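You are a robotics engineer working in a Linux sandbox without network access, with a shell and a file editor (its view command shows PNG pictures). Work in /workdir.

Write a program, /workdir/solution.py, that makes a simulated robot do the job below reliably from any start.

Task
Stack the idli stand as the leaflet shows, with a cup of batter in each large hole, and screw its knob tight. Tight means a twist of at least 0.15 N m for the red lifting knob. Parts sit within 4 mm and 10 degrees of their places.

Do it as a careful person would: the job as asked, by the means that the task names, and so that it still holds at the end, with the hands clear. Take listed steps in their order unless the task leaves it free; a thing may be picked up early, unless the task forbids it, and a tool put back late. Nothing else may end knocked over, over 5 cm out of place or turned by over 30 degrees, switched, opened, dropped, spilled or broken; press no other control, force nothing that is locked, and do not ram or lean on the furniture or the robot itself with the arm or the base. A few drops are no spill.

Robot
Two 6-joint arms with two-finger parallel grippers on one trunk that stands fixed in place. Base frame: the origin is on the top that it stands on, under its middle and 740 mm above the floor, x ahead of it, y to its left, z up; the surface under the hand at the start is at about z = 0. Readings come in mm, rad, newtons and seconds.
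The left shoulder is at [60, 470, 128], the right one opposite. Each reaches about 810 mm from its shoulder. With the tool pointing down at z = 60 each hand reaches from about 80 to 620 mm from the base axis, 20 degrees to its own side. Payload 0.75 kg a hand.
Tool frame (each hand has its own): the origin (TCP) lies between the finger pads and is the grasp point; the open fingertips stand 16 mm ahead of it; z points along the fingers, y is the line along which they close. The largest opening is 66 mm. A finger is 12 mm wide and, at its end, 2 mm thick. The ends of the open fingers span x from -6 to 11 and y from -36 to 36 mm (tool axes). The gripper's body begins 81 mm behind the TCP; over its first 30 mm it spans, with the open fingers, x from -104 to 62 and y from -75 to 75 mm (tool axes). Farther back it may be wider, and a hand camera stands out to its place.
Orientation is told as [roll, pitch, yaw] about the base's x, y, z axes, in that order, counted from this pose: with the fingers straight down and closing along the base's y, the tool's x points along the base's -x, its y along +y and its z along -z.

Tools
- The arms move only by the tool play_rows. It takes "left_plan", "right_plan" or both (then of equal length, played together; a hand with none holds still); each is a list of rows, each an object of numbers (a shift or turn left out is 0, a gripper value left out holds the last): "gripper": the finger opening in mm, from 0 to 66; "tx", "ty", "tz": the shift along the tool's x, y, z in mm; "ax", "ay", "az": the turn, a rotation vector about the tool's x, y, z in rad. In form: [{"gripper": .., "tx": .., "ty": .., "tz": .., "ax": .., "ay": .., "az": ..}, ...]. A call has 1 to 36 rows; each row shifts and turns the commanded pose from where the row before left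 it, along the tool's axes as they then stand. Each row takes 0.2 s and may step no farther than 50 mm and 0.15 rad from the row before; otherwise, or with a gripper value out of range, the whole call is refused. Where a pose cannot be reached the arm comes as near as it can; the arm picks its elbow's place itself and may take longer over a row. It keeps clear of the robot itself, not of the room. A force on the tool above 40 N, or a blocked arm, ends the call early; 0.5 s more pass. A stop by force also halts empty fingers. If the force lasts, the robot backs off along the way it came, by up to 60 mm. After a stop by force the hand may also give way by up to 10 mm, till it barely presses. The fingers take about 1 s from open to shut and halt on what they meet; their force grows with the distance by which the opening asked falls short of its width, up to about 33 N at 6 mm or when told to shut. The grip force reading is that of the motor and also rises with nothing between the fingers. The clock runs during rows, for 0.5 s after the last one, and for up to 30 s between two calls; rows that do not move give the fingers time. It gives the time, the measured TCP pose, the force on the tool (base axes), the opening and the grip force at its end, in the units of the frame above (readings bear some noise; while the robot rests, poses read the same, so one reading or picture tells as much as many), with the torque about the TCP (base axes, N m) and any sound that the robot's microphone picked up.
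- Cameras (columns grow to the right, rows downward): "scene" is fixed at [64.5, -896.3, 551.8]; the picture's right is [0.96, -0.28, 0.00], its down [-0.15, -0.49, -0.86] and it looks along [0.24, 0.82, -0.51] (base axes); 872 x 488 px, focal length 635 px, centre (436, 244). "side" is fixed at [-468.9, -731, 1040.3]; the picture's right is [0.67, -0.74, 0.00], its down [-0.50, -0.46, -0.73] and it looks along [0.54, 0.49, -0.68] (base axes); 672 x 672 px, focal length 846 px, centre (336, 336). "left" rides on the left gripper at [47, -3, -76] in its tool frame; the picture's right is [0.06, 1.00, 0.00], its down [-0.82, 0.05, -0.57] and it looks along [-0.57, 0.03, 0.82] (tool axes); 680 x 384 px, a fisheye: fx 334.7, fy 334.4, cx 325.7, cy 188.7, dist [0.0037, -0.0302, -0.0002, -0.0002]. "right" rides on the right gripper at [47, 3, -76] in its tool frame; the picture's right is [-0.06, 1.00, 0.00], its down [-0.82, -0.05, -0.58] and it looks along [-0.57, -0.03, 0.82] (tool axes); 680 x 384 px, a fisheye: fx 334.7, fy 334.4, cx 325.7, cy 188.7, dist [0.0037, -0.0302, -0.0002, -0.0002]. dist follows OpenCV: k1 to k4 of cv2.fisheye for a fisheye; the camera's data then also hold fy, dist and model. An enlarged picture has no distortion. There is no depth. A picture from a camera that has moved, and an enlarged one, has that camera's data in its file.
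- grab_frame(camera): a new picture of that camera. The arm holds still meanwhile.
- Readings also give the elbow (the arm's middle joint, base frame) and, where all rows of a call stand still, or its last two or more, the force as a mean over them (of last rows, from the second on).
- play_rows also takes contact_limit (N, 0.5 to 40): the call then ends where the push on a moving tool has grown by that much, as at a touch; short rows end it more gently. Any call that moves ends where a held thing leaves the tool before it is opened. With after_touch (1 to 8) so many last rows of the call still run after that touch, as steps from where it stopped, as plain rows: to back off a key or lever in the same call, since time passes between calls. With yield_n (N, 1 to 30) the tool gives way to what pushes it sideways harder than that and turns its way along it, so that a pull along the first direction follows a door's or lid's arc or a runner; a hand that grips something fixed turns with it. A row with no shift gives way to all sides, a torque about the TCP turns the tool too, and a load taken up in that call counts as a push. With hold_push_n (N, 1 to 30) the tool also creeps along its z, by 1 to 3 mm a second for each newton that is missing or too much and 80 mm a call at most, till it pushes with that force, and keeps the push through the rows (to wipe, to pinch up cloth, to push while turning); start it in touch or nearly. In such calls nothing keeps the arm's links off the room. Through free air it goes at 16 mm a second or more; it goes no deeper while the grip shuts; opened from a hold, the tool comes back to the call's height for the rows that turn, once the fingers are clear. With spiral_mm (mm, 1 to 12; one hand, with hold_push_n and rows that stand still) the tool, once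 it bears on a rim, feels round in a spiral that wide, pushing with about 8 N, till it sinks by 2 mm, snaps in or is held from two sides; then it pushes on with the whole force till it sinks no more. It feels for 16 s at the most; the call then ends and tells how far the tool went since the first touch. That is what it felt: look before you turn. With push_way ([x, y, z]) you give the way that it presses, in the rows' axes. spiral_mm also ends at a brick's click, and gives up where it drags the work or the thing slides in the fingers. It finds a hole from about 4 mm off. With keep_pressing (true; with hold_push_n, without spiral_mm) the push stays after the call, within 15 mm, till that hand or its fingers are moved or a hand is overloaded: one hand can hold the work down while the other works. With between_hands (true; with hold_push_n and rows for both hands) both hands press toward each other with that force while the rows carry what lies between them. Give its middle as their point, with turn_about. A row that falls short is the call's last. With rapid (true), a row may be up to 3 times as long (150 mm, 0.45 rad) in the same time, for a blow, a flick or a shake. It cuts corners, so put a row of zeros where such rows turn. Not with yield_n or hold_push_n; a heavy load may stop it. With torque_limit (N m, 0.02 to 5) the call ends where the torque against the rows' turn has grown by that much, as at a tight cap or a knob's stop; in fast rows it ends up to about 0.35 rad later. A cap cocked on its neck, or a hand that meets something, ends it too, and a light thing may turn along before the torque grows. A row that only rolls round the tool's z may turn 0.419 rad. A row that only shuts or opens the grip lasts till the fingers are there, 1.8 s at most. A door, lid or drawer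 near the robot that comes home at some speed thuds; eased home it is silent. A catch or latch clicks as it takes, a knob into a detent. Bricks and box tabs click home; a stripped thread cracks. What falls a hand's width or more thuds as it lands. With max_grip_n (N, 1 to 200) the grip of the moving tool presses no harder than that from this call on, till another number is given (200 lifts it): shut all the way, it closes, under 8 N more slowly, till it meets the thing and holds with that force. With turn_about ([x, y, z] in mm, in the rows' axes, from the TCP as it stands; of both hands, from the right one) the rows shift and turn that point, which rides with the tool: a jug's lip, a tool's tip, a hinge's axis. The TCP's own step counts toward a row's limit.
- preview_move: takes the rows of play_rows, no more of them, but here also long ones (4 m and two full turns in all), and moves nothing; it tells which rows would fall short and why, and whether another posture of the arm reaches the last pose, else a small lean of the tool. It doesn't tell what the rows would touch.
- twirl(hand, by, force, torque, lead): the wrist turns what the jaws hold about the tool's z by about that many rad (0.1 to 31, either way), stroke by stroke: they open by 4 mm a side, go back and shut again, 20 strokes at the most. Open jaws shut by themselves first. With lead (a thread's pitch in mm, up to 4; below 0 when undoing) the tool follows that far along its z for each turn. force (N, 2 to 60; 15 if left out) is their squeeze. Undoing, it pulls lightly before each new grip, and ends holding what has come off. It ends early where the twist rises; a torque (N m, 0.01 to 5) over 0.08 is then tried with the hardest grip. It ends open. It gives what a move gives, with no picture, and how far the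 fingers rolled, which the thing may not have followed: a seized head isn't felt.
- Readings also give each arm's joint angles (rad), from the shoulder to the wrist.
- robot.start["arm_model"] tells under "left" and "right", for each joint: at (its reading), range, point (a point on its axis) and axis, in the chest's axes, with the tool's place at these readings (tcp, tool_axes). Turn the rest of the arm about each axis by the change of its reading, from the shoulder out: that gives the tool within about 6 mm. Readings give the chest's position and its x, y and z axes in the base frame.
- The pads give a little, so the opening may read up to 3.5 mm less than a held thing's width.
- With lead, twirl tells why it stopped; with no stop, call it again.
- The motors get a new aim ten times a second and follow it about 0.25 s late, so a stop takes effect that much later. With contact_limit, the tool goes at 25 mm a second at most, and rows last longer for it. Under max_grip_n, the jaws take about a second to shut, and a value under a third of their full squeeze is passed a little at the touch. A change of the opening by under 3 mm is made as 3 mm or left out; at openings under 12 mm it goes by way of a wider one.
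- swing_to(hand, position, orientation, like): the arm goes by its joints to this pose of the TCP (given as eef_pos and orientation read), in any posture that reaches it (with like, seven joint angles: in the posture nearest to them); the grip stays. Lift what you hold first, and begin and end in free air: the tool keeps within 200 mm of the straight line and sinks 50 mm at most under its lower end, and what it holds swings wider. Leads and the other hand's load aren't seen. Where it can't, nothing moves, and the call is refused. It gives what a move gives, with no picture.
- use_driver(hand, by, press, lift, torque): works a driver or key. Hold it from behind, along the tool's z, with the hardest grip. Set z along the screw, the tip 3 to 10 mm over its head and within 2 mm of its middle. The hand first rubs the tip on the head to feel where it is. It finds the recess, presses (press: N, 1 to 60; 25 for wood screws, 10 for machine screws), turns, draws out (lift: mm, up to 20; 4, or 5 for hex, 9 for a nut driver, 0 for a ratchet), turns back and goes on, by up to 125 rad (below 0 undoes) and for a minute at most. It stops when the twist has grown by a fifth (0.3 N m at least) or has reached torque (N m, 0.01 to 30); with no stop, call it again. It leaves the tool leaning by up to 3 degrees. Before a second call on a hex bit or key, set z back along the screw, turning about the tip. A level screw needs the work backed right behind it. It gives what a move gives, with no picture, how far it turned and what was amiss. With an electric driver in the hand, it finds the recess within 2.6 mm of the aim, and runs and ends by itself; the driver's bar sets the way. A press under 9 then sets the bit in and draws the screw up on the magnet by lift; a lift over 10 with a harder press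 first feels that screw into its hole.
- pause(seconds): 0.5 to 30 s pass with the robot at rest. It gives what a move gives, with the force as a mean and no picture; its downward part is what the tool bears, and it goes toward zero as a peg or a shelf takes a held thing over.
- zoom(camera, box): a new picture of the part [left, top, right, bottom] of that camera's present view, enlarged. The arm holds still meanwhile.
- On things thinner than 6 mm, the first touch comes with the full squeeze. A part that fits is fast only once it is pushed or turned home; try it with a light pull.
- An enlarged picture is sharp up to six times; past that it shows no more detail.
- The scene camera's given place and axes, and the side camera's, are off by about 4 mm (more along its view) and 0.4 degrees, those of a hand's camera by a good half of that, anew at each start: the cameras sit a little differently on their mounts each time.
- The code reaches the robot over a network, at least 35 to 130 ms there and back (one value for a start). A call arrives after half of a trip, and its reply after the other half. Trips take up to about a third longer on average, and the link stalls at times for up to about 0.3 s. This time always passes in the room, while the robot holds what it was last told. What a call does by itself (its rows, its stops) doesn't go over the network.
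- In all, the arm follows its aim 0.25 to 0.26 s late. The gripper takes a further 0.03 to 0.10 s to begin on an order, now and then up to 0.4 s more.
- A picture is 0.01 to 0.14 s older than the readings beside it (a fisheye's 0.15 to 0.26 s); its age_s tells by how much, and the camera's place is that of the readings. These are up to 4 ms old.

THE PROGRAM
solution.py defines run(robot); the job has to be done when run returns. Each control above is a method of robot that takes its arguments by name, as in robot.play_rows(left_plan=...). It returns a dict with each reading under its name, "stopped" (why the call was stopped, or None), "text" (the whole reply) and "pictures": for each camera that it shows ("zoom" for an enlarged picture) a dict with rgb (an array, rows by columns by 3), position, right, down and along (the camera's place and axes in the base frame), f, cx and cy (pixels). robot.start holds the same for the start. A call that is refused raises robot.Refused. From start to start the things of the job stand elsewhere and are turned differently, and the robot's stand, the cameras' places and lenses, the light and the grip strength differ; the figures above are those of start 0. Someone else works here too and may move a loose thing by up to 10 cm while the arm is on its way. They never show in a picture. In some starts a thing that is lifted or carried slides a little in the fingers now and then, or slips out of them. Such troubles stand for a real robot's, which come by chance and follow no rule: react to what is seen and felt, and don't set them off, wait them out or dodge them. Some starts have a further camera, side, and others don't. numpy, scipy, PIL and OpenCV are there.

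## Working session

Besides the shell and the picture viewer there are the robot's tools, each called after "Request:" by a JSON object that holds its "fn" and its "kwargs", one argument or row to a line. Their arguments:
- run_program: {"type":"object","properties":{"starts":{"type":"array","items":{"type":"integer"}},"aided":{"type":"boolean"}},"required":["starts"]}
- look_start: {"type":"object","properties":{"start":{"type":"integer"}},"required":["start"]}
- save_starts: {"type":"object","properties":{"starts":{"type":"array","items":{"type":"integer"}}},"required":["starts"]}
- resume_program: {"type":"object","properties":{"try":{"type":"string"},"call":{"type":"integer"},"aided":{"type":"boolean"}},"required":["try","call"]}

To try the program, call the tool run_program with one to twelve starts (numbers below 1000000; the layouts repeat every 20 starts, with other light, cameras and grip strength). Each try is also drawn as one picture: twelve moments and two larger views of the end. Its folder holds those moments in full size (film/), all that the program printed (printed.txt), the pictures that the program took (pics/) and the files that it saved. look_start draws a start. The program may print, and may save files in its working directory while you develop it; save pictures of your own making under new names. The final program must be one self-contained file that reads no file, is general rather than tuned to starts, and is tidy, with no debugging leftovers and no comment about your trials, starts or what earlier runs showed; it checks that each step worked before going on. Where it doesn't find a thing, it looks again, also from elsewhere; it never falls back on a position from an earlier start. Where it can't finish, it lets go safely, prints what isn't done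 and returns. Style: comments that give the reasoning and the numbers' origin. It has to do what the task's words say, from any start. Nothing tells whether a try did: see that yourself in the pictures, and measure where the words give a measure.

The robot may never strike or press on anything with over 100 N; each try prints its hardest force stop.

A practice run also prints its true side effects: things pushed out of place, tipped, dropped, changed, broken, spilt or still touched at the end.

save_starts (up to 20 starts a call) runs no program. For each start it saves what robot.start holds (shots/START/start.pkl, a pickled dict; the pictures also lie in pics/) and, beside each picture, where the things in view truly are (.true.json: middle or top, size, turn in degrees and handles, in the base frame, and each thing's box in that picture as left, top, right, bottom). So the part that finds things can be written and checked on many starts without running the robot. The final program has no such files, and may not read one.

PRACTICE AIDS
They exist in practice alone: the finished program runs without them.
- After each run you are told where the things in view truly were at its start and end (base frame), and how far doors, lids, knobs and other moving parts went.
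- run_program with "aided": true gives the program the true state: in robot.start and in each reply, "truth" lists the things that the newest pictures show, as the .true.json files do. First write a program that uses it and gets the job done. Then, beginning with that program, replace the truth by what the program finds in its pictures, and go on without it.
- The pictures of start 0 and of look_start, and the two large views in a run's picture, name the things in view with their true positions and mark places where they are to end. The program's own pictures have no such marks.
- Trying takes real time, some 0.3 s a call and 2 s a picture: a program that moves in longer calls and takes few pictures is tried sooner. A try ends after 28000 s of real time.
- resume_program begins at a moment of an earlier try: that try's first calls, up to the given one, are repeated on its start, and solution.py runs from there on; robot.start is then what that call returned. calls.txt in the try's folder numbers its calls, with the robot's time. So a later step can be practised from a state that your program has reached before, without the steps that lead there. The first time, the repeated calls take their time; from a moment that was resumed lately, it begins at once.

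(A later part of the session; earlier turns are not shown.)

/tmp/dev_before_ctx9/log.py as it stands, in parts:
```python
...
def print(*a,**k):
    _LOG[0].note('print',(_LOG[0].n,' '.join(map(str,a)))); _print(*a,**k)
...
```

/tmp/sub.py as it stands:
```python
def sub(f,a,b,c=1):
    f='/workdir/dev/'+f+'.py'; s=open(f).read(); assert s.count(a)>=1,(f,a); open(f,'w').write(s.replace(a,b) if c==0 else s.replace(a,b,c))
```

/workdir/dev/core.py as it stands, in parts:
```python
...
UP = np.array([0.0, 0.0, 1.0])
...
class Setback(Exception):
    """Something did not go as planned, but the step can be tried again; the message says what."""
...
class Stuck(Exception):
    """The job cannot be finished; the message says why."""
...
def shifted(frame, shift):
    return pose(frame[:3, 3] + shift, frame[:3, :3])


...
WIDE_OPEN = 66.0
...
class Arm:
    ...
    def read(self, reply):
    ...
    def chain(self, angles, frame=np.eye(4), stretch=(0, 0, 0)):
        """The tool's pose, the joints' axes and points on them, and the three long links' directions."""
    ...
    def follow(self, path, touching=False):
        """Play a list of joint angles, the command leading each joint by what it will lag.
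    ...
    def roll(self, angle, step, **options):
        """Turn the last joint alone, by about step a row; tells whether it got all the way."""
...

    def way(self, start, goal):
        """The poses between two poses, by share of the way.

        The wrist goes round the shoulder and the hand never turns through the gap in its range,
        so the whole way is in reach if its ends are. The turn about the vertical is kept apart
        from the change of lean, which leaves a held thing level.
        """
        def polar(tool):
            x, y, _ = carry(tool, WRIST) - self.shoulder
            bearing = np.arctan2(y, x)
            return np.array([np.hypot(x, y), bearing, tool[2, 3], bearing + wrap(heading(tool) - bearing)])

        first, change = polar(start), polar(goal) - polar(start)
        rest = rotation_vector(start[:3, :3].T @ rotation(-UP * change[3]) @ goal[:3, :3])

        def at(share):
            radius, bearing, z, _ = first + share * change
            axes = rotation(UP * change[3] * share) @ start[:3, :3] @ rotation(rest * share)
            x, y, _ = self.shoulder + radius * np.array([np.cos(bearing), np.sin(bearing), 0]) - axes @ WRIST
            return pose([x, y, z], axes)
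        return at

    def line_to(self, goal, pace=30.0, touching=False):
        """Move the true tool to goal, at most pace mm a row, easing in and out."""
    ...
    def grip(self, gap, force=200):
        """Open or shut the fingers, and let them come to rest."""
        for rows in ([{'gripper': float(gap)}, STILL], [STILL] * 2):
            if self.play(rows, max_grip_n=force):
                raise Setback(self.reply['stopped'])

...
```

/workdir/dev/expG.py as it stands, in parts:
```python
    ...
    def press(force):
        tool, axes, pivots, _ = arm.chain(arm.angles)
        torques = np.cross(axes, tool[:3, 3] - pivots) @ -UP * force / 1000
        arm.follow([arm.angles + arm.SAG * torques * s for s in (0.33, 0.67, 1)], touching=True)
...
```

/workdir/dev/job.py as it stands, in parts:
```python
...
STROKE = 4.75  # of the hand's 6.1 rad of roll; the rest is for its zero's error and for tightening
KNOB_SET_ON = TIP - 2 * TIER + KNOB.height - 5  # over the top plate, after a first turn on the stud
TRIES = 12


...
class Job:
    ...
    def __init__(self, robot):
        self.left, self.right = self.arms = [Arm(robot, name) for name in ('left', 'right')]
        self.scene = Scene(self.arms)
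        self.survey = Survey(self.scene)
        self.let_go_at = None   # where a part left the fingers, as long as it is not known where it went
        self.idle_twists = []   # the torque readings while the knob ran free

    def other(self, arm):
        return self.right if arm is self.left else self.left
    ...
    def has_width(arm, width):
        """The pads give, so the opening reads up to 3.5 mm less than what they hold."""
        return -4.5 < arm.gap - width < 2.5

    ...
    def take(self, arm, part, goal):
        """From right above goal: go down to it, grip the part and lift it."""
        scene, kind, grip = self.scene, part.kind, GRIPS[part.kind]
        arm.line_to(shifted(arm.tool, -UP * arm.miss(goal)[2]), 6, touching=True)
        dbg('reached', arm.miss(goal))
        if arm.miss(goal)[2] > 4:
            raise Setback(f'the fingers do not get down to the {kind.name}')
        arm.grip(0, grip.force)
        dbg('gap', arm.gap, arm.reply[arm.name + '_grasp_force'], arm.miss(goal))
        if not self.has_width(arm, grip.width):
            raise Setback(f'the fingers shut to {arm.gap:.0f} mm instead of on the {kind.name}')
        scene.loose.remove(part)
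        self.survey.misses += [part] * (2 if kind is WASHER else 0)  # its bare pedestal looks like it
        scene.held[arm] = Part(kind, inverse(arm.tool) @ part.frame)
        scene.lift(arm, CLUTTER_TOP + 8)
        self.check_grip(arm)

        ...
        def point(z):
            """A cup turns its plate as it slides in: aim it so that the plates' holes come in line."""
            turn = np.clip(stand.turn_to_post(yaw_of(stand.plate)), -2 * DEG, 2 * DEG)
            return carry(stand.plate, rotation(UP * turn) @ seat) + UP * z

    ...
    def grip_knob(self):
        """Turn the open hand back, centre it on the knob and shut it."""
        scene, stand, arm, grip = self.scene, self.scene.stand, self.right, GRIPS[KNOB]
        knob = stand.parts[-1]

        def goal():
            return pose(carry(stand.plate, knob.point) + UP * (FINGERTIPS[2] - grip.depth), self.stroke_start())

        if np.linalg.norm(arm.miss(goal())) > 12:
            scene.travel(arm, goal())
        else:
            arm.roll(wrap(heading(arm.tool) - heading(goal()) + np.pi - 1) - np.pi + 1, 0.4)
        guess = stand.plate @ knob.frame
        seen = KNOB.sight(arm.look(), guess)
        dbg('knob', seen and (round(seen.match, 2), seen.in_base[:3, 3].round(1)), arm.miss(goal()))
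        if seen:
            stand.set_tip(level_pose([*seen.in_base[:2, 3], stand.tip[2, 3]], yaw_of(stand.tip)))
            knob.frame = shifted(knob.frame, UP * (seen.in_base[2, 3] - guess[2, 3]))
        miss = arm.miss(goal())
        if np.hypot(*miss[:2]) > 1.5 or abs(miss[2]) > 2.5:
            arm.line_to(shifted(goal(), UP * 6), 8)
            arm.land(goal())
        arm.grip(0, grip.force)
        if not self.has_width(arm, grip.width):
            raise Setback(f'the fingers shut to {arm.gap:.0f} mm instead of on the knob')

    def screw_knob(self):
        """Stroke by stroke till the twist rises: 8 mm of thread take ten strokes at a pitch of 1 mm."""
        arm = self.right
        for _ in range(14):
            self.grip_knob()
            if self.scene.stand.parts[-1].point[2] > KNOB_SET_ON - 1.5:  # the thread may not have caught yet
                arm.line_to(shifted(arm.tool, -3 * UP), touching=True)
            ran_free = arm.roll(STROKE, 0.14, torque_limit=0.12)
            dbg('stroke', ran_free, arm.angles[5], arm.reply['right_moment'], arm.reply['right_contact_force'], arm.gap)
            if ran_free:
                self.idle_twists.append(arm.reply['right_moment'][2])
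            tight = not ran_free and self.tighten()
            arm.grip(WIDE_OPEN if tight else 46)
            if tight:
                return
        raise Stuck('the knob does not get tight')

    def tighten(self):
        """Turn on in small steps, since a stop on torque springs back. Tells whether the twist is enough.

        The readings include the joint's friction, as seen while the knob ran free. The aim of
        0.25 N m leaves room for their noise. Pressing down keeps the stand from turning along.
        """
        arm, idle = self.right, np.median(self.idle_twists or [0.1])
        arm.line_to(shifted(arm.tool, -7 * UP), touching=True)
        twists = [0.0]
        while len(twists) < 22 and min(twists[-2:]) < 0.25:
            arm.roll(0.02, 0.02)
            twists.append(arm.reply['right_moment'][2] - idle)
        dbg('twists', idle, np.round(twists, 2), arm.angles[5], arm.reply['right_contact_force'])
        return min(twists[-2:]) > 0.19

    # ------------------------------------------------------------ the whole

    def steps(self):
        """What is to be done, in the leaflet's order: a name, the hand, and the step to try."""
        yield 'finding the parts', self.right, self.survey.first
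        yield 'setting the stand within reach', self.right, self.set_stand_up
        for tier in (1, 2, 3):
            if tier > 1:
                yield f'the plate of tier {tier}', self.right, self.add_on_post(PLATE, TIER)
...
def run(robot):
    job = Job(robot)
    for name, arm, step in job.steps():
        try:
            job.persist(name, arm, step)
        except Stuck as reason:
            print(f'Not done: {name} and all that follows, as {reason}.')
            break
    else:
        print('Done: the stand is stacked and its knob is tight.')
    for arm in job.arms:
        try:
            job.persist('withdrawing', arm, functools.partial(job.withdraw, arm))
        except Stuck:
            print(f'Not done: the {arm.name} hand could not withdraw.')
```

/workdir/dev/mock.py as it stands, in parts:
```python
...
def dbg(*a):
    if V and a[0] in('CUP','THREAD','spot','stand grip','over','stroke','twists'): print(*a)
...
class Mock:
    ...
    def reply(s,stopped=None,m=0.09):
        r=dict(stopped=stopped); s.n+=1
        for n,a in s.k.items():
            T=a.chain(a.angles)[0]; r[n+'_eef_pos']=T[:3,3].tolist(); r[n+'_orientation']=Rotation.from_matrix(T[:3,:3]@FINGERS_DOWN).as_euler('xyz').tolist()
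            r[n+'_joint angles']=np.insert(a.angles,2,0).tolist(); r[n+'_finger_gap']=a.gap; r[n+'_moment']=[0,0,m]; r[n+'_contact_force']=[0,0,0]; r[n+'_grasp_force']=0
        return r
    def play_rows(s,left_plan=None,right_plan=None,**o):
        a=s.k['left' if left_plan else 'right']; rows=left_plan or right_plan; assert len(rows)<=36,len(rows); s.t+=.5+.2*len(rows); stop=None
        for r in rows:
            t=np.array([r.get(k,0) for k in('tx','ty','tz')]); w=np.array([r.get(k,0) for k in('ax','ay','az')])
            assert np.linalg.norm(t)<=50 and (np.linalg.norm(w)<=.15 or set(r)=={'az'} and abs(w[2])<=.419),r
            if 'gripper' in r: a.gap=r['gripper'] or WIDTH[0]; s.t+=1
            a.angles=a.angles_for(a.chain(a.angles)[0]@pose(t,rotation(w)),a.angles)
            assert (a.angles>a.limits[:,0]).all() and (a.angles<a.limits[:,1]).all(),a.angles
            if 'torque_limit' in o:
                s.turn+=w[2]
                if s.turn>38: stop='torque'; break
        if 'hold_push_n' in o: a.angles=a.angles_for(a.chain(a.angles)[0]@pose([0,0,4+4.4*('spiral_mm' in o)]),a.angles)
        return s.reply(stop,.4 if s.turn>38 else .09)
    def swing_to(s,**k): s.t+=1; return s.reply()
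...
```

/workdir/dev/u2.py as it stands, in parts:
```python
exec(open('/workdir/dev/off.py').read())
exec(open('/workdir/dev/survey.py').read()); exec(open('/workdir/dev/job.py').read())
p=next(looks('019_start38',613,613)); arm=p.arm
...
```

```bash
cd /workdir && python3 - <<'EOF'
exec(open('/tmp/sub.py').read())
sub('core','''    def way(self, start, goal):''','''    def press(self, force):
        """Bear down on what is gripped with about so many N.

        Told to go straight down, the soft arm would push sideways as well. So each joint is told to
        go on by just as much as its share of the force bends it.
        """
        tool, axes, pivots, _ = self.chain(self.angles)
        torques = np.cross(axes, tool[:3, 3] - pivots) @ -UP * force / 1000
        self.follow([self.angles + self.SAG * torques * share for share in (0.3, 0.7, 1)], touching=True)

    def way(self, start, goal):''')
s=open('dev/job.py').read()
a=s.index('    def screw_knob(self):'); b=s.index('    # ------------------------------------------------------------ the whole')
s=s[:a]+'''    def screw_knob(self):
        """Stroke by stroke till the twist rises: 8 mm of thread take ten strokes at a pitch of 1 mm."""
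        arm = self.right
        for _ in range(14):
            self.grip_knob()
            if self.scene.stand.parts[-1].point[2] > KNOB_SET_ON - 1.5:  # the thread may not have caught yet
                arm.line_to(shifted(arm.tool, -3 * UP), touching=True)
            ran_free = arm.roll(STROKE, 0.14, torque_limit=0.12)
            dbg('stroke', ran_free, arm.angles[5], arm.reply['right_moment'], arm.reply['right_contact_force'], arm.gap)
            if ran_free:
                self.idle_twists.append(arm.reply['right_moment'][2])
            else:
                self.twist = max(self.twist, self.tighten())
            if self.twist > TIGHT + TWIST_DOUBT:
                arm.grip(WIDE_OPEN)
                return
            arm.grip(46)
        raise Stuck('the knob does not get tight')

    def tighten(self):
        """Turn on in small steps, since a stop on torque springs back, and tell the twist that was reached.

        The readings include the joint's friction, as seen while the knob ran free. They dip whenever
        the fluted knob turns a little in the fingers, which does not loosen it: the highest counts.
        """
        arm, idle = self.right, np.median(self.idle_twists or [0.1])
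        arm.press(14)  # or the light stand would turn along
        readings, twist = [], 0.0
        while twist < TIGHT + 1.7 * TWIST_DOUBT and len(readings) < 28 and arm.angles[5] < arm.limits[5, 1] - 0.1:
            arm.roll(0.03, 0.03)
            readings.append(arm.reply['right_moment'][2] - idle)
            twist = max(twist, sum(readings[-3:]) / 3)  # single readings scatter by 0.03 N m
        dbg('twists', idle, np.round(readings, 2), arm.angles[5], arm.reply['right_contact_force'])
        arm.press(0)
        return twist

'''+s[b:]
open('dev/job.py','w').write(s)
sub('job','''        arm.grip(0, grip.force)
        if not self.has_width(arm, grip.width):
            raise Setback(f'the fingers shut to {arm.gap:.0f} mm instead of on the knob')''','''        arm.grip(0)
        if not self.has_width(arm, grip.width):
            raise Setback(f'the fingers shut to {arm.gap:.0f} mm instead of on the knob')''')
sub('job','''centre it on the knob and shut it."""''','''centre it on the knob and shut it with all its force."""''')
sub('job','''TRIES = 12
''','''TIGHT = 0.15  # N m, as the task asks
TWIST_DOUBT = 0.10  # a twist is reckoned from the motor's torque, of which this much is friction
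TRIES = 12
''')
sub('job','''        self.idle_twists = []   # the torque readings while the knob ran free
''','''        self.idle_twists = []   # the torque readings while the knob ran free
        self.twist = 0.0        # the highest that the knob has taken, in N m
''')
sub('job','''print('Done: the stand is stacked and its knob is tight.')''','''print(f'Done: the stand is stacked, and its knob is tightened to about {job.twist:.2f} N m.')''')
EOF
sed -i 's/\.4 if s.turn>38/.45 if s.turn>38/' dev/mock.py && time python3 dev/mock.py 3 13
```

```text
== start 3 SLOW left 7.9 3 [363. 194.  84.] [189. -41.  81.] 
SLOW left 8.8 3 [248. 370.  85.] [189. -41. 125.] 
Done: the stand is stacked, and its knob is tightened to about 0.36 N m.
   calls 421 pics 112 clock 1135 cpu 52
== start 13 SLOW left 2.6 4 [258. 121.  84.] [193. -54.  81.] 
SLOW left 3.3 3 [448. 143.  84.] [192. -54. 125.] 
SLOW left 2.0 3 [461. 321.  84.] [200. -49. 169.] 
Done: the stand is stacked, and its knob is tightened to about 0.36 N m.
   calls 426 pics 112 clock 1146 cpu 41
real	1m33.997s
user	1m33.309s
sys	0m0.164s
```

```bash
cd /workdir && sed -n 700,800p dev/core.py; cat dev/parts.py
```

```text
    def point(self):
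        return self.state[:3].copy()

    @property
    def frame(self):
        return level_pose(self.state[:3], self.state[3])


class Calibration:
    """Finds the arms' errors and the landmarks' places that best explain all sightings."""

    def __init__(self, arms):
        self.arms, self.records, self.slots, self.covariance = arms, [], {}, None

    @staticmethod
    def record(sighting, mark, whole):
        """A plate's whole pose, or only the line of sight to a small round thing, with its weights."""
        frame = sighting.frame
        if whole:
            quarters = round((mark.state[3] - yaw_of(sighting.in_base)) / (np.pi / 2))
            frame = frame @ level_pose((0, 0, 0), quarters * np.pi / 2)
            # Neighbouring edge points err alike, hence the factor; the floor is what the arm model misses.
            spread = (6 * np.linalg.inv(sighting.information + 1e-3 * np.eye(6))
                      + np.diag([0.25 ** 2] * 3 + [0.0015 ** 2] * 3))
            weights = np.linalg.inv(np.linalg.cholesky(spread))
        else:
            across = np.linalg.svd(frame[None, :3, 3])[2][1:]
            weights = np.c_[across, np.zeros((2, 3))] / (0.3 + 0.002 * np.linalg.norm(frame[:3, 3]))
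        return sighting.arm, sighting.angles, sighting.arm.gravity_torques(sighting.angles), frame, weights, mark

    def add(self, sighting, mark, whole=True):
        self.records.append(self.record(sighting, mark, whole))

    def linearised(self, arm, angles, torques, seen, weights, mark):
        frame, camera, effects = arm.sensitivity(angles, torques, seen)
        weights = weights @ np.kron(np.eye(2), camera[:3, :3].T)
        jacobian = weights @ np.c_[effects, -np.eye(6)[:, [0, 1, 2, 5]]]
        return weights @ difference(mark.frame, frame), jacobian, np.r_[self.slots[arm], self.slots[mark]]

    def surprise(self, sighting, mark):
        """By how many standard deviations a plate is seen away from where it should be."""
        if mark not in self.slots:
            return 0.0
        miss, jacobian, where = self.linearised(*self.record(sighting, mark, True))
        spread = np.eye(6) + jacobian @ self.covariance[np.ix_(where, where)] @ jacobian.T
        return np.sqrt(miss @ np.linalg.solve(spread, miss) / 6)

    def likeliest_move(self):
        """How much of the misses (a chi-square) one move of one landmark would explain, and its records from before."""
        best = 0, []
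        for mark in dict.fromkeys(record[-1] for record in self.records):
            indices = [index for index, record in enumerate(self.records) if record[-1] is mark]
            pull, own, shared = np.zeros(4), 1e-6 * np.eye(4), np.zeros((len(self.covariance), 4))
            for count, index in enumerate(indices[:-1], 1):
                miss, jacobian, where = self.linearised(*self.records[index])
                pull += jacobian[:, -4:].T @ miss
                own += jacobian[:, -4:].T @ jacobian[:, -4:]
                shared[where] += jacobian.T @ jacobian[:, -4:]
                best = max(best, (pull @ np.linalg.solve(own - shared.T @ self.covariance @ shared, pull), indices[:count]))
        return best

    def allow_for_moves(self):
        """A short move passes for an error of the arms at first; it shows once all sightings are in."""
        self.solve(2, discount=False)
        explained, earlier = self.likeliest_move()
        dbg('move', explained, earlier)
        if explained > 20:  # with four degrees of freedom, chance gives this once in 2000
            old_place = copy.deepcopy(self.records[earlier[0]][-1])
            for index in earlier:
                self.records[index] = *self.records[index][:-1], old_place
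        self.solve(4)

    def solve(self, rounds=2, discount=True):
        marks = list(dict.fromkeys(record[-1] for record in self.records))
        size = len(Arm.ERROR_SIZES)
        self.slots = {arm: np.arange(size) + size * index for index, arm in enumerate(self.arms)}
        self.slots.update({mark: np.arange(4) + size * len(self.arms) + 4 * index for index, mark in enumerate(marks)})
        stiffness = 1 / np.concatenate([Arm.ERROR_SIZES] * len(self.arms)
                                       + [[300, 300, mark.height_spread, 3] for mark in marks]) ** 2
        for turn in range(rounds):
            normal = np.diag(stiffness)
            pull = stiffness * np.concatenate([-arm.errors for arm in self.arms]
                                              + [[0, 0, mark.height - mark.state[2], 0] for mark in marks])
            for record in self.records:
                miss, jacobian, where = self.linearised(*record)
                # Only the last round discounts outliers: before it everything may be far off.
                trust = 1 / (1 + np.mean(miss ** 2) / 6) if discount and turn == rounds - 1 else 1
                normal[np.ix_(where, where)] += trust * jacobian.T @ jacobian
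                pull[where] += trust * jacobian.T @ miss
            self.covariance = np.linalg.inv(normal)
            step = self.covariance @ pull
            for arm in self.arms:
                arm.errors = arm.errors + step[self.slots[arm]]
            for mark in marks:
                mark.state = mark.state + step[self.slots[mark]]

# ---------------------------------------------------------------- the parts

# Sizes were measured in calibrated pictures. Each part's frame lies in the middle of its top face
# (a plate's in that of its sheet).
TRAY_FLOOR = 4.0
HOLES = 36.06 * np.array([(1, 1, 0), (-1, 1, 0), (-1, -1, 0), (1, -1, 0)], float)
SHEET, HUB_RADIUS, HUB_TOP = 3.0, 10.0, 14.0
TIER = 44.0                    # sheet, hub and spacer
SHOULDER, TIP = 128.0, 140.0   # over the base's sheet: where the square post ends, and the stud
STAND_SHEET = 24.0             # over the table
CUP_BAND = 12.3                # the straight part of a cup, which stays above its plate
BATTER = 6.0                   # under a cup's rim


def silhouette(skin, eye):
    """The edge of a convex body as seen from eye."""
    across = np.linalg.svd(eye[None])[2][1:].T

    def flat(points):
        return (points - eye) @ across / ((eye - points) @ unit(eye))[:, None]

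    hull = skin[cv2.convexHull(100 * flat(skin).astype(np.float32), returnPoints=False)[:, 0]]
    hull = np.vstack([hull, hull[:1]])
    length = np.r_[0, np.cumsum(np.linalg.norm(np.diff(flat(hull), axis=0), axis=1))]
    points = np.stack([np.interp(np.linspace(0, length[-1], 129), length, column) for column in hull.T], 1)
    return np.c_[points[1::2], unit(points[2::2] - points[:-1:2])]


class Kind:
    """A round part: its size, its outline as a camera sees it, and its colour."""

    # From afar only the line of sight counts. The height is left loose, as glare changes apparent sizes.
    spread = np.array([6, 6, 12, 0.001, 0.001, 0.001])
    close_reach, close_turns = 1.2, (0.0,)  # what a close fit seeks: mm, and turns
    least_match = 0.6                       # true parts match over 0.65, empty places under 0.45
    crown = 0.0                             # how far it stands up over its frame
    fallen = None                           # the same part on its side, if it can rest so
    own = np.eye(4)                         # the upright kind's frame in this one's

    def __init__(self, name, height, profile, bore=0.0, tint=None, rest=None):
        """profile lists radius and depth of the walls from the top down, as far as they make sharp edges."""
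        self.name, self.height, self.bore, self.tint, self.upright = name, height, bore, tint, self
        self.radius, self.walls = np.max(profile, 0)
        # From close by, walls tell height and tilt.
        self.close_spread = np.array([3, 3, 3, 0.03, 0.03, 0.001] if self.walls else [6, 6, 0.05, 0.001, 0.001, 0.001])
        self.rest = TRAY_FLOOR + height if rest is None else rest  # the frame's height on a tray
        self.top = np.vstack([ring(profile[0][0], 0, 48)] + ([ring(bore, 0, 16)] if bore else []))
        self.skin = np.vstack([ring(radius, -depth, 48)[:, :3] for radius, depth in profile])
        self.tinted = np.vstack([ring((self.radius + bore) / 2, -share * self.walls, 8)[:, :3]
                                 for share in (0, 0.3, 0.6, 0.9)])
        self.solid = Solid.drum(self.radius, -height, 0)

    def outline(self, eye):
        """The edges seen from eye: the silhouette, the bore, and what shows of the bore's lower end."""
        if not self.walls:
            return self.top
        lower = ring(self.bore, -self.height, 32)
        on_top = eye[:2] + (lower[:, :2] - eye[:2]) * eye[2] / (eye[2] + self.height)
        return np.vstack([silhouette(self.skin, eye), self.top[48:], lower[np.linalg.norm(on_top, axis=1) < self.bore - 0.3]])

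    def patches(self, picture, z, centre, half, radius):
        """The middles of patches of the part's colour and of about this radius, the strongest first."""
        grain = max(0.7, radius / 10)
        image, valid, places = picture.from_above(z, centre, half + 2 * radius, grain)
        tint = self.tint(image ** 2 / 255).astype(np.float32)

        def mean(width):
            weight = cv2.GaussianBlur(valid.astype(np.float32), (0, 0), width / grain)
            return cv2.GaussianBlur(tint * valid, (0, 0), width / grain) / (weight + 1e-6)

        score = (mean(0.5 * radius) - mean(1.2 * radius)) * valid
        peaks = (score >= cv2.dilate(score, np.ones((int(2 * radius / grain) | 1,) * 2, np.uint8))) & (score > 0.1)
        return [places[cell] for cell in sorted(zip(*np.nonzero(peaks)), key=lambda cell: -score[cell])]

    def candidates(self, picture, z, centre, half):
        """Rough poses: patches of the part's colour and size, or edges like its top's."""
        if self.tint is None:
            return picture.matches(self.top, z, centre, half, self.radius / 10, least=0.2)[:30]
        # Seen at a slant, the strongest colour may lie anywhere from a wall's foot to its top.
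        eye = picture.camera[:3, 3]
        return [level_pose(np.r_[(eye + (middle - eye) * (eye[2] - z + depth) / (eye[2] - middle[2]))[:2], z])
                for middle in self.patches(picture, z - self.walls / 2, centre, half, self.radius)
                for depth in np.unique(self.walls * np.array([0.15, 0.5, 0.85]))][:30]

    def has_colour(self, picture, frame, solids=()):
        if self.tint is None:
            return True
        colours, shown = picture.colours(carry(frame, self.tinted), solids)
        return shown.sum() >= 8 and np.median(self.tint(colours[shown])) > 0.35

    def sight(self, picture, guess, solids=()):
        """The part as seen from close by, if it is within about 5 mm of the guessed pose."""
        guess = picture.seek(self.outline, guess, 5, self.close_turns, solids)
        seen = picture.fit(self.outline, guess, self.close_spread, self.close_reach, solids)
        dbg('  sight', self.name, seen and (round(seen.match, 2), round(seen.cover, 2), bool(self.has_colour(picture, seen.in_base, solids))))
        if seen is None or seen.match < self.least_match:
            return None
        # Gloss can take a part's colour away, so that is asked for only where the edges leave doubt.
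        return seen if seen.match > 0.7 or self.has_colour(picture, seen.in_base, solids) else None

    @property
    def rests(self):
        """The heights that its frame can have: as it is laid out, on a tray, or on the bare table."""
        return sorted({self.rest, TRAY_FLOOR + self.height, self.height})

    def sight_resting(self, picture, guess):
        """A loose part's pose from close by. Its apparent size and the colour round it tell what it rests on."""
        ground, shown = picture.colours(ring(self.radius + 9, 0, 24, guess[:2, 3])[:, :3])
        on_table = 2 * np.count_nonzero(is_green(ground) & shown) < np.count_nonzero(shown)
        eye, fits = picture.camera[:3, 3], []
        for z in self.rests:
            seen = self.sight(picture, shifted(guess, (guess[:3, 3] - eye) * (z - guess[2, 3]) / (guess[2, 3] - eye[2])))
            if seen:
                merit = seen.match - 0.1 * abs(seen.in_base[2, 3] - z) + 0.25 * ((z == self.height) == on_table)
                fits.append((merit, level_pose(seen.at_height(z), yaw_of(seen.in_base))))
        return max(fits, key=lambda fit: fit[0])[1] if fits else None

    def find(self, picture, z, centre, half):
        """Sightings of such parts standing at height z within half of centre, the best first."""
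        eye, found = picture.camera[:3, 3], []
        for guess in self.candidates(picture, z, centre, half):
            # At more than 50 degrees from the vertical, parts hide each other and the trays glare.
            if unit(eye - guess[:3, 3])[2] < 0.64 or not self.has_colour(picture, guess):
                continue
            seen = picture.fit(self.outline, guess, self.spread, self.radius ** 0.45)
            if seen and seen.match > 0.7 and seen.cover > 0.45 and self.has_colour(picture, seen.in_base):
                found.append(seen)
        found.sort(key=lambda seen: -seen.cover * seen.match)
        return [seen for index, seen in enumerate(found)
                if all(np.linalg.norm(seen.frame[:3, 3] - other.frame[:3, 3]) > self.radius for other in found[:index])]


class FallenKind(Kind):
    """A part that lies on its side. Its frame is level and lies on the part's axis, so deep under
    its top that the fingers hold it well there; x points to where the top has gone."""

    spread = close_spread = np.array([6, 6, 0.05, 0.001, 0.001, 0.3])
    close_turns, least_match = np.arange(0, 360, 10) * DEG, 0.5

    def __init__(self, upright, tilt, depth, profiles):
        """profiles lists the part's convex pieces; tilt is in degrees."""
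        self.upright, self.tilt, upright.fallen = upright, tilt, self
        self.name, self.radius, self.tint = 'fallen ' + upright.name, upright.radius, upright.tint
        self.own = pose(axes=rotation([0, tilt * DEG, 0])) @ pose(UP * depth)
        self.skins = [carry(self.own, np.vstack([ring(radius, -below, 48)[:, :3] for radius, below in profile]))
                      for profile in profiles]
        self.pieces, skin = [Solid(skin[::2]) for skin in self.skins], np.vstack(self.skins)
        self.height, self.crown, self.solid = -skin[:, 2].min(), skin[:, 2].max(), Solid(skin[::3])
        self.rest, self.tinted = TRAY_FLOOR + self.height, carry(self.own, upright.tinted)

    def outline(self, eye):
        edges = [silhouette(skin, eye) for skin in self.skins]
        for own, other in itertools.permutations(range(len(edges)), 2):
            behind = eye + 2 * (edges[own][:, :3] - eye)
            edges[own] = edges[own][~self.pieces[other].hides(eye, behind, 0)]
        return np.vstack(edges)

    def candidates(self, picture, z, centre, half):
        radius = min(self.radius, 16)  # less than all of a fallen cup's batter shows
        return [picture.seek(self.outline, level_pose(middle), 0.7 * radius, self.close_turns[::2])
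                for middle in self.patches(picture, z, centre, half, radius)[:16]]


class FallenCupKind(FallenKind):
    """It rests on its band and its foot, 63 degrees from upright; the batter stays in it."""

    def __init__(self):
        super().__init__(CUP, 63, BATTER, [[(28.5, 0), (28, CUP_BAND)], [(25.5, CUP_BAND), (18.6, CUP.height)]])
        self.tinted = carry(self.own, np.vstack([ring(radius, -BATTER, 8, (14, 0))[:, :3] for radius in (4, 8)]))

    def outline(self, eye):
        """The walls mirror the tray; the near side of the rim and the far side of the batter stand out best."""
        inside = carry(inverse(self.own), eye)
        edges = np.vstack([ring(28.3, 0, 64), ring(27.5, -BATTER, 64)])
        edges = edges[(edges[:, :2] @ inside[:2] > 0) == (edges[:, 2] == 0)][:64 * (inside[2] > 0)]
        return np.vstack([super().outline(eye), np.c_[carry(self.own, edges[:, :3]), edges[:, 3:] @ self.own[:3, :3].T]])


def is_green(rgb):
    """The trays are; the wood and the steel are not."""
    return rgb[..., 1] > rgb[..., 0] + 4


def paleness(rgb):
    """Batter is bright in all three colours; trays, wood and shaded steel are not."""
    return np.clip((rgb.min(-1) - 70) / 80, 0, 1)


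def blackness(rgb):
    return np.clip((105 - rgb.max(-1)) / 60, 0, 1)


def redness(rgb):
    """The knob has over twice as much red as green; the wood has at most 1.6 times."""
    return np.clip(rgb[..., 0] / (rgb[..., 1] + 10) - 1.3, 0, 1)


class PlateKind(Kind):
    spread = np.array([20, 20, 15, 0.08, 0.08, 0.1])  # its outline tells its whole pose
    close_reach, close_turns = 3.0, np.arange(-8, 9, 2) * DEG
    crown = HUB_TOP

    def __init__(self):
        super().__init__('plate', SHEET, [(88.0, 0)])
        self.close_spread = np.array([3, 3, 3, 0.06, 0.06, 0.06])
        small = [ring(2.8, 0, 10, np.array(way) * radius)
                 for way in ((1, 0), (0, 1), (-1, 0), (0, -1)) for radius in (56, 70)]
        self.top = np.vstack([ring(25.4, 0, 48, hole) for hole in HOLES] + small + [ring(self.radius, 2, 96)])

    def candidates(self, picture, z, centre, half):
        return picture.matches(self.top, z, centre, half, 2.0, np.arange(0, 90, 6) * DEG, 0.12)[:4]


class CupKind(Kind):
    close_reach, least_match = 0.8, 0.42  # often only one of the rim's two edges shows

    def __init__(self):
        super().__init__('cup', 30.0, [(28.8, 0)], tint=paleness)  # its walls mirror what is round them
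        self.close_spread = np.array([3, 3, 3, 0.001, 0.001, 0.001])
        self.rim = np.vstack([ring(29.25, 0, 48), ring(27.8, 0, 48)])

    def outline(self, eye):
        """From close by both edges of the rim show, now one more and now the other."""
        return self.rim if np.linalg.norm(eye) < 150 else self.top


def post_outline(eye):
    """The stud's chamfered tip, which is the frame's origin, and the top of the square below it."""
    corners = [(3.9 * x, 3.9 * y, SHOULDER - TIP - 0.3) for x, y in ((1, 1), (-1, 1), (-1, -1), (1, -1))]
    square = np.vstack([line(corners[index - 1], corners[index], 12) for index in range(4)])
    return np.vstack([ring(2.1, 0, 20), ring(3.0, -1.6, 24), square[~STUD.hides(eye, square[:, :3], 0.2)]])


STUD = Solid.drum(3.0, SHOULDER - TIP, -1.0)
PLATE, CUP = PlateKind(), CupKind()
SPACER = Kind('spacer', 27.0, [(9.8, 0), (9.8, 27)], 6.2, blackness)
WASHER = Kind('washer', 2.0, [(13.0, 0)], 3.6, rest=14.0)  # it lies on a pedestal
KNOB = Kind('knob', 21.0, [(14.2, 0), (15.0, 11), (13.7, 17.5)], tint=redness)
FALLEN_CUP = FallenCupKind()
FALLEN_SPACER = FallenKind(SPACER, 90, 13.5, [[(9.8, 0), (9.8, 27)]])
FALLEN_KNOB = FallenKind(KNOB, 90, 9, [[(14.2, 0), (15.0, 11), (13.7, 17.5)], [(8, 17.5), (8, 21)]])
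```

```bash
cd /workdir && cat dev/scene.py
```

```text
# ---------------------------------------------------------------- what is where

HUB = Solid.drum(HUB_RADIUS, 0, HUB_TOP)
POST = Solid.drum(5.7, -TIP, 0)  # from its tip down, as wide as the square's diagonal
TIERS = Solid.drum(PLATE.radius, -2 * TIER - STAND_SHEET, 0)  # from the uppermost sheet down
# Someone may move a loose part at any time, so the hands travel above the tallest everywhere.
CLUTTER_TOP = CUP.rest
CLUTTER = Solid.box((-500, 1200), (-1000, 1000), (-50, CLUTTER_TOP))
# The robot's own body, with the 15 to 20 mm that the robot keeps from it: the trunk's foot, its pole
# that leans back by 19.5 degrees, and the arms' feet under the shoulders.
ROBOT_BODY = [Solid.drum(55, 0, 60), Solid.drum(48, 0, 120),
              Solid.drum(34, 100, 600).at(pose([40, 0, 0], rotation([0, -19.5 * DEG, 0]))),
              *(Solid.drum(110, 0, 150).at(pose([60, y, 0])) for y in (470, -470))]


class Part:
    """A part and its pose: in the base frame, in its plate's when stacked, in the tool's when held."""

    def __init__(self, kind, frame):
        self.kind, self.frame = kind, frame

    @property
    def point(self):
        return self.frame[:3, 3].copy()

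    def solids(self, parent=np.eye(4)):
        return [solid.at(parent @ self.frame) for solid in [self.kind.solid] + [HUB] * (self.kind is PLATE)]


class Stand:
    """The stand as far as it is stacked."""

    def __init__(self, base):
        self.plate = base                   # the sheet of the uppermost plate
        self.tip = shifted(base, UP * TIP)  # the post's tip, turned as its square is
        self.parts = []                     # what sits on the uppermost plate

    def on_axis(self, z):
        return np.r_[self.tip[:2, 3], z]

    def turn_to_post(self, yaw):
        return wrap(yaw_of(self.tip) - yaw, np.pi / 2)

    @property
    def has_play(self):
        """The base is one with the post. A plate's 9 mm hole lets it turn by 8 degrees and tip by 3.2."""
        return self.plate[2, 3] > STAND_SHEET + 1

    def tipped(self, parts):
        """The uppermost plate's pose under these parts: it tips toward an uneven load."""
        load = sum((np.cross(UP, part.point) for part in parts), np.zeros(3))
        tip = 3.2 * DEG * unit(load) * (self.has_play and np.linalg.norm(load) > 1)
        return level_pose(self.plate[:3, 3], yaw_of(self.plate)) @ pose(axes=rotation(tip))

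    def set_plate(self, frame):
        self.plate = frame
        play = 8 * DEG * self.has_play
        yaw = yaw_of(frame) + np.clip(self.turn_to_post(yaw_of(frame)), -play, play)
        self.tip = level_pose([*frame[:2, 3], self.tip[2, 3]], yaw)

    def set_tip(self, frame):
        self.tip = frame
        self.plate = pose(self.on_axis(self.plate[2, 3]), self.plate[:3, :3])

    def outline(self, eye):
        """The uppermost plate's edges, and the rims of the cups that cover its holes."""
        return np.vstack([PLATE.top] + [CUP.outline(eye - part.point) + np.r_[part.point, 0, 0, 0]
                                        for part in self.parts if part.kind is CUP])

    def solids(self, without=()):
        """The parts are set a little low, so that none hides its own rim."""
        parts = [solid for part in self.parts for solid in part.solids(shifted(self.plate, -0.5 * UP))]
        return parts + [solid.at(frame) for solid, frame in ((HUB, self.plate), (TIERS, self.plate), (POST, self.tip))
                        if solid not in without]


def shortest_way(poses, is_open, verdicts):
    """Which poses lead best from the first to the second, if any do.

    A leg is checked only once it lies on the shortest way that is left; verdicts keeps the results.
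    """
    places = np.array([[*tool[:2, 3], 1.5 * tool[2, 3], *(60 * tool[:2, 1])] for tool in poses])
    lengths = 40 + np.linalg.norm(places[:, None] - places, axis=2)  # each stop costs as much as 40 mm
    for leg, verdict in verdicts.items():
        lengths[leg] *= verdict  # a length of 0 means no leg
    for _ in range(1500):
        total, previous = dijkstra(lengths, indices=0, return_predecessors=True)
        if np.isinf(total[1]):
            break
        order = [1]
        while order[0] != 0:
            order.insert(0, previous[order[0]])
        for leg in zip(order, order[1:]):
            if leg not in verdicts:
                verdicts[leg] = verdicts[leg[::-1]] = is_open(poses[leg[0]], poses[leg[1]])
            if not verdicts[leg]:
                lengths[leg] = lengths[leg[::-1]] = 0
                break
        else:
            return order[1:]
    return None


class Scene:
    """The things on the table as last seen, and how the hands get round them."""

    def __init__(self, arms):
        self.arms, self.loose, self.stand = arms, [], None
        self.held = dict.fromkeys(arms)
        self.laid_out = []  # the parts as they first stood on the trays
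        self.mishaps = []   # the tool's poses at the setbacks of the present step
        self.chance = np.random.default_rng(0)
        # Until the parts are found: everything lower than the post, with 25 mm for the arms' errors.
        self.unknown = [Solid.box((120, 700), (-700, 700), (0, STAND_SHEET + TIP + 25))]
        self.fence_off_leaflet(470, 0)

    def fence_off_leaflet(self, foot_x, middle_y):
        """The leaflet stands behind the parts; it is under 400 mm wide and leans back by over 15 degrees."""
        self.leaflet = Solid([(x + 0.27 * z, middle_y + y, z)
                              for x in (foot_x, foot_x + 200) for y in (-220, 220) for z in (0, 330)])

    def vacant_places(self, kind, near):
        """The three nearest points on the trays from which a part of about this size, or a larger one, has gone."""
        places = [np.r_[gone.point[:2], TRAY_FLOOR] for gone in self.laid_out if gone.kind.radius > kind.radius - 6
                  and all(level_distance(gone.point, part.point) > kind.radius + part.kind.radius for part in self.loose)]
        return sorted(places, key=lambda place: level_distance(place, near))[:3]

    def load(self, arm):
        """What the hand holds, as solids in the tool frame."""
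        return self.held[arm].solids() if self.held[arm] else []

    def things(self, without=()):
        solids = [solid for part in self.loose if part not in without for solid in part.solids()]
        return solids + (self.stand.solids(without) if self.stand else [])

    def obstacles(self, arm, without=()):
        others = [solid.at(other.tool) for other in self.arms if other is not arm
                  for solid in HAND_BODY + fingers(other.gap) + self.load(other)]
        fixed = self.unknown + ROBOT_BODY + [self.leaflet] + [CLUTTER] * (CLUTTER not in without)
        return self.things(without) + others + fixed

    @staticmethod
    def clearance(tool, hand, obstacles):
        """The least distance between solids that ride on the tool and the obstacles."""
        corners = carry(tool, np.vstack([solid.corners for solid in hand]))
        distances = [solid.distance(corners).min() for solid in obstacles]
        near = [solid.corners for solid, distance in zip(obstacles, distances) if distance < 110]
        if near:
            points = carry(inverse(tool), np.vstack(near))
            distances += [solid.distance(points).min() for solid in hand]
        return min(distances)

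    def best_poses(self, arm, options, without=(), room=2.0):
        """Of (cost, poses) options, the poses that the arm reaches with the most room to spare."""
        hand, obstacles, rated = HAND_BODY + fingers(WIDE_OPEN), self.obstacles(arm, without), []
        for cost, poses in options:
            if all(arm.is_easy(tool) for tool in poses):
                stretch, twist = np.max([arm.strain(tool) for tool in poses], 0)
                free = min(self.clearance(tool, hand, obstacles) for tool in poses)
                # In mm of room: more than 15 gains nothing; the ends of the arm's ranges cost a little.
                strain = max(stretch - 560, 0) / 8 + max(twist / DEG - 140, 0) / 6
                # Once may be chance, but what keeps going wrong in one pose is better tried in another.
                mishaps = sum(any(np.linalg.norm(difference(mishap, tool) * [1, 1, 1, 100, 100, 100]) < 50 for tool in poses)
                              for mishap in self.mishaps)
                rated.append((cost + strain + 10 * max(mishaps - 1, 0) - min(free, 15), free, poses))
        for _, free, poses in sorted(rated, key=lambda option: option[0]):
            if free > room and all(arm.reach(tool) is not None for tool in poses):
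                return poses
        raise Cramped(f'the {arm.name} hand has no room or reach')

    def route(self, arm, goal):
        """The shortest clear way to goal, by poses above and round its two ends."""
        hand, obstacles = HAND_BODY + fingers(arm.gap) + self.load(arm), self.obstacles(arm)
        ends = [arm.tool, goal]
        # The way keeps 12 mm from everything, except that it may narrow toward an end that is closer.
        margins = [min(self.clearance(tool, hand, obstacles) - 1.5, 12) for tool in ends]

        def is_clear(tool):
            aside = [np.linalg.norm(difference(end, tool) * [1, 1, 0, 100, 100, 100]) for end in ends]
            wanted = min(12, *(margin + 0.1 * distance for margin, distance in zip(margins, aside)))
            return arm.strain(tool)[0] < 599.5 and self.clearance(tool, hand, obstacles) >= wanted

        def is_open(first, second):
            at, span = arm.way(first, second), difference(second, first)
            shares = np.linspace(0, 1, 3 + int(np.linalg.norm(span[:3]) / 10 + np.linalg.norm(span[3:]) / 0.07))
            return all(is_clear(at(share)) for offset in (2, 0, 3, 1) for share in shares[1:-1][offset::4])

        if is_open(*ends):
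            return [goal]
        # Plain lifts, with or without a turn, mostly do; else ever more poses are drawn at random.
        steps = [np.r_[UP * z, UP * turn * DEG] for z in (15, 30, 50, 80, 120, 170) for turn in (0, 30, -30)]
        for radius, z in ((35, 0), (25, 30), (80, 0), (80, 40), (150, 0), (150, 90)):
            steps += [np.r_[shift, 0, 0, 0] for shift in ring(radius, z, 10)[:, :3]]
        nodes, verdicts = list(ends), {}
        for _ in range(3):
            nodes += [tool for tool in (nudged(end, step) for end in ends for step in steps)
                      if is_clear(tool) and arm.is_easy(tool)]
            order = shortest_way(nodes, is_open, verdicts)
            if order:
                return [nodes[index] for index in order]
            steps = self.chance.normal([0, 0, 70, 0, 0, 0], [45, 45, 45, 0, 0, 0.5], (100, 6))
        raise Setback(f'the {arm.name} hand finds no clear way to {goal[:3, 3].round()}')

    def lift(self, arm, z):
        """If the fingers or their load are lower than z: straight up, to 6 mm above it."""
        lowest = min(carry(arm.tool, solid.corners)[:, 2].min() for solid in fingers(arm.gap) + self.load(arm))
        if lowest < z:
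            arm.line_to(shifted(arm.tool, UP * (z + 6 - lowest)), 10)

    def travel(self, arm, goal):
        self.lift(arm, CLUTTER_TOP + 5)
        for tool in self.route(arm, goal):
            arm.line_to(tool, 20 if self.held[arm] else 35)

    def park(self, arm):
        """Out of the other hand's way, high over the arm's own tray; what it holds stays level."""
        point = np.array([arm.shoulder[0] + 190, 0.9 * arm.shoulder[1], 240])
        axes = rotation(-UP * heading(arm.tool)) @ arm.tool[:3, :3] if self.held[arm] else FINGERS_DOWN
        if np.linalg.norm(arm.tool[:3, 3] - point) > 60:
            self.travel(arm, pose(point, axes))

    def viewpoint(self, arm, point, distance, turns, leans):
        """A pose from which the camera sees point in the band of its picture that the fingers leave free."""
        sight = np.array([-np.sin(18 * DEG), 0, np.cos(18 * DEG)])
        bearing = np.arctan2(*(point - arm.shoulder)[1::-1])
        options = []
        for rank, (lean, turn) in enumerate(itertools.product(leans, turns)):
            axes = tool_axes(bearing + turn * DEG, lean * DEG)
            options.append((20 * rank, [pose(point - axes @ (distance * sight + arm.mount[:3, 3]), axes)]))
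        try:
            return self.best_poses(arm, options, room=12)[0]
        except Cramped:
            return None
```

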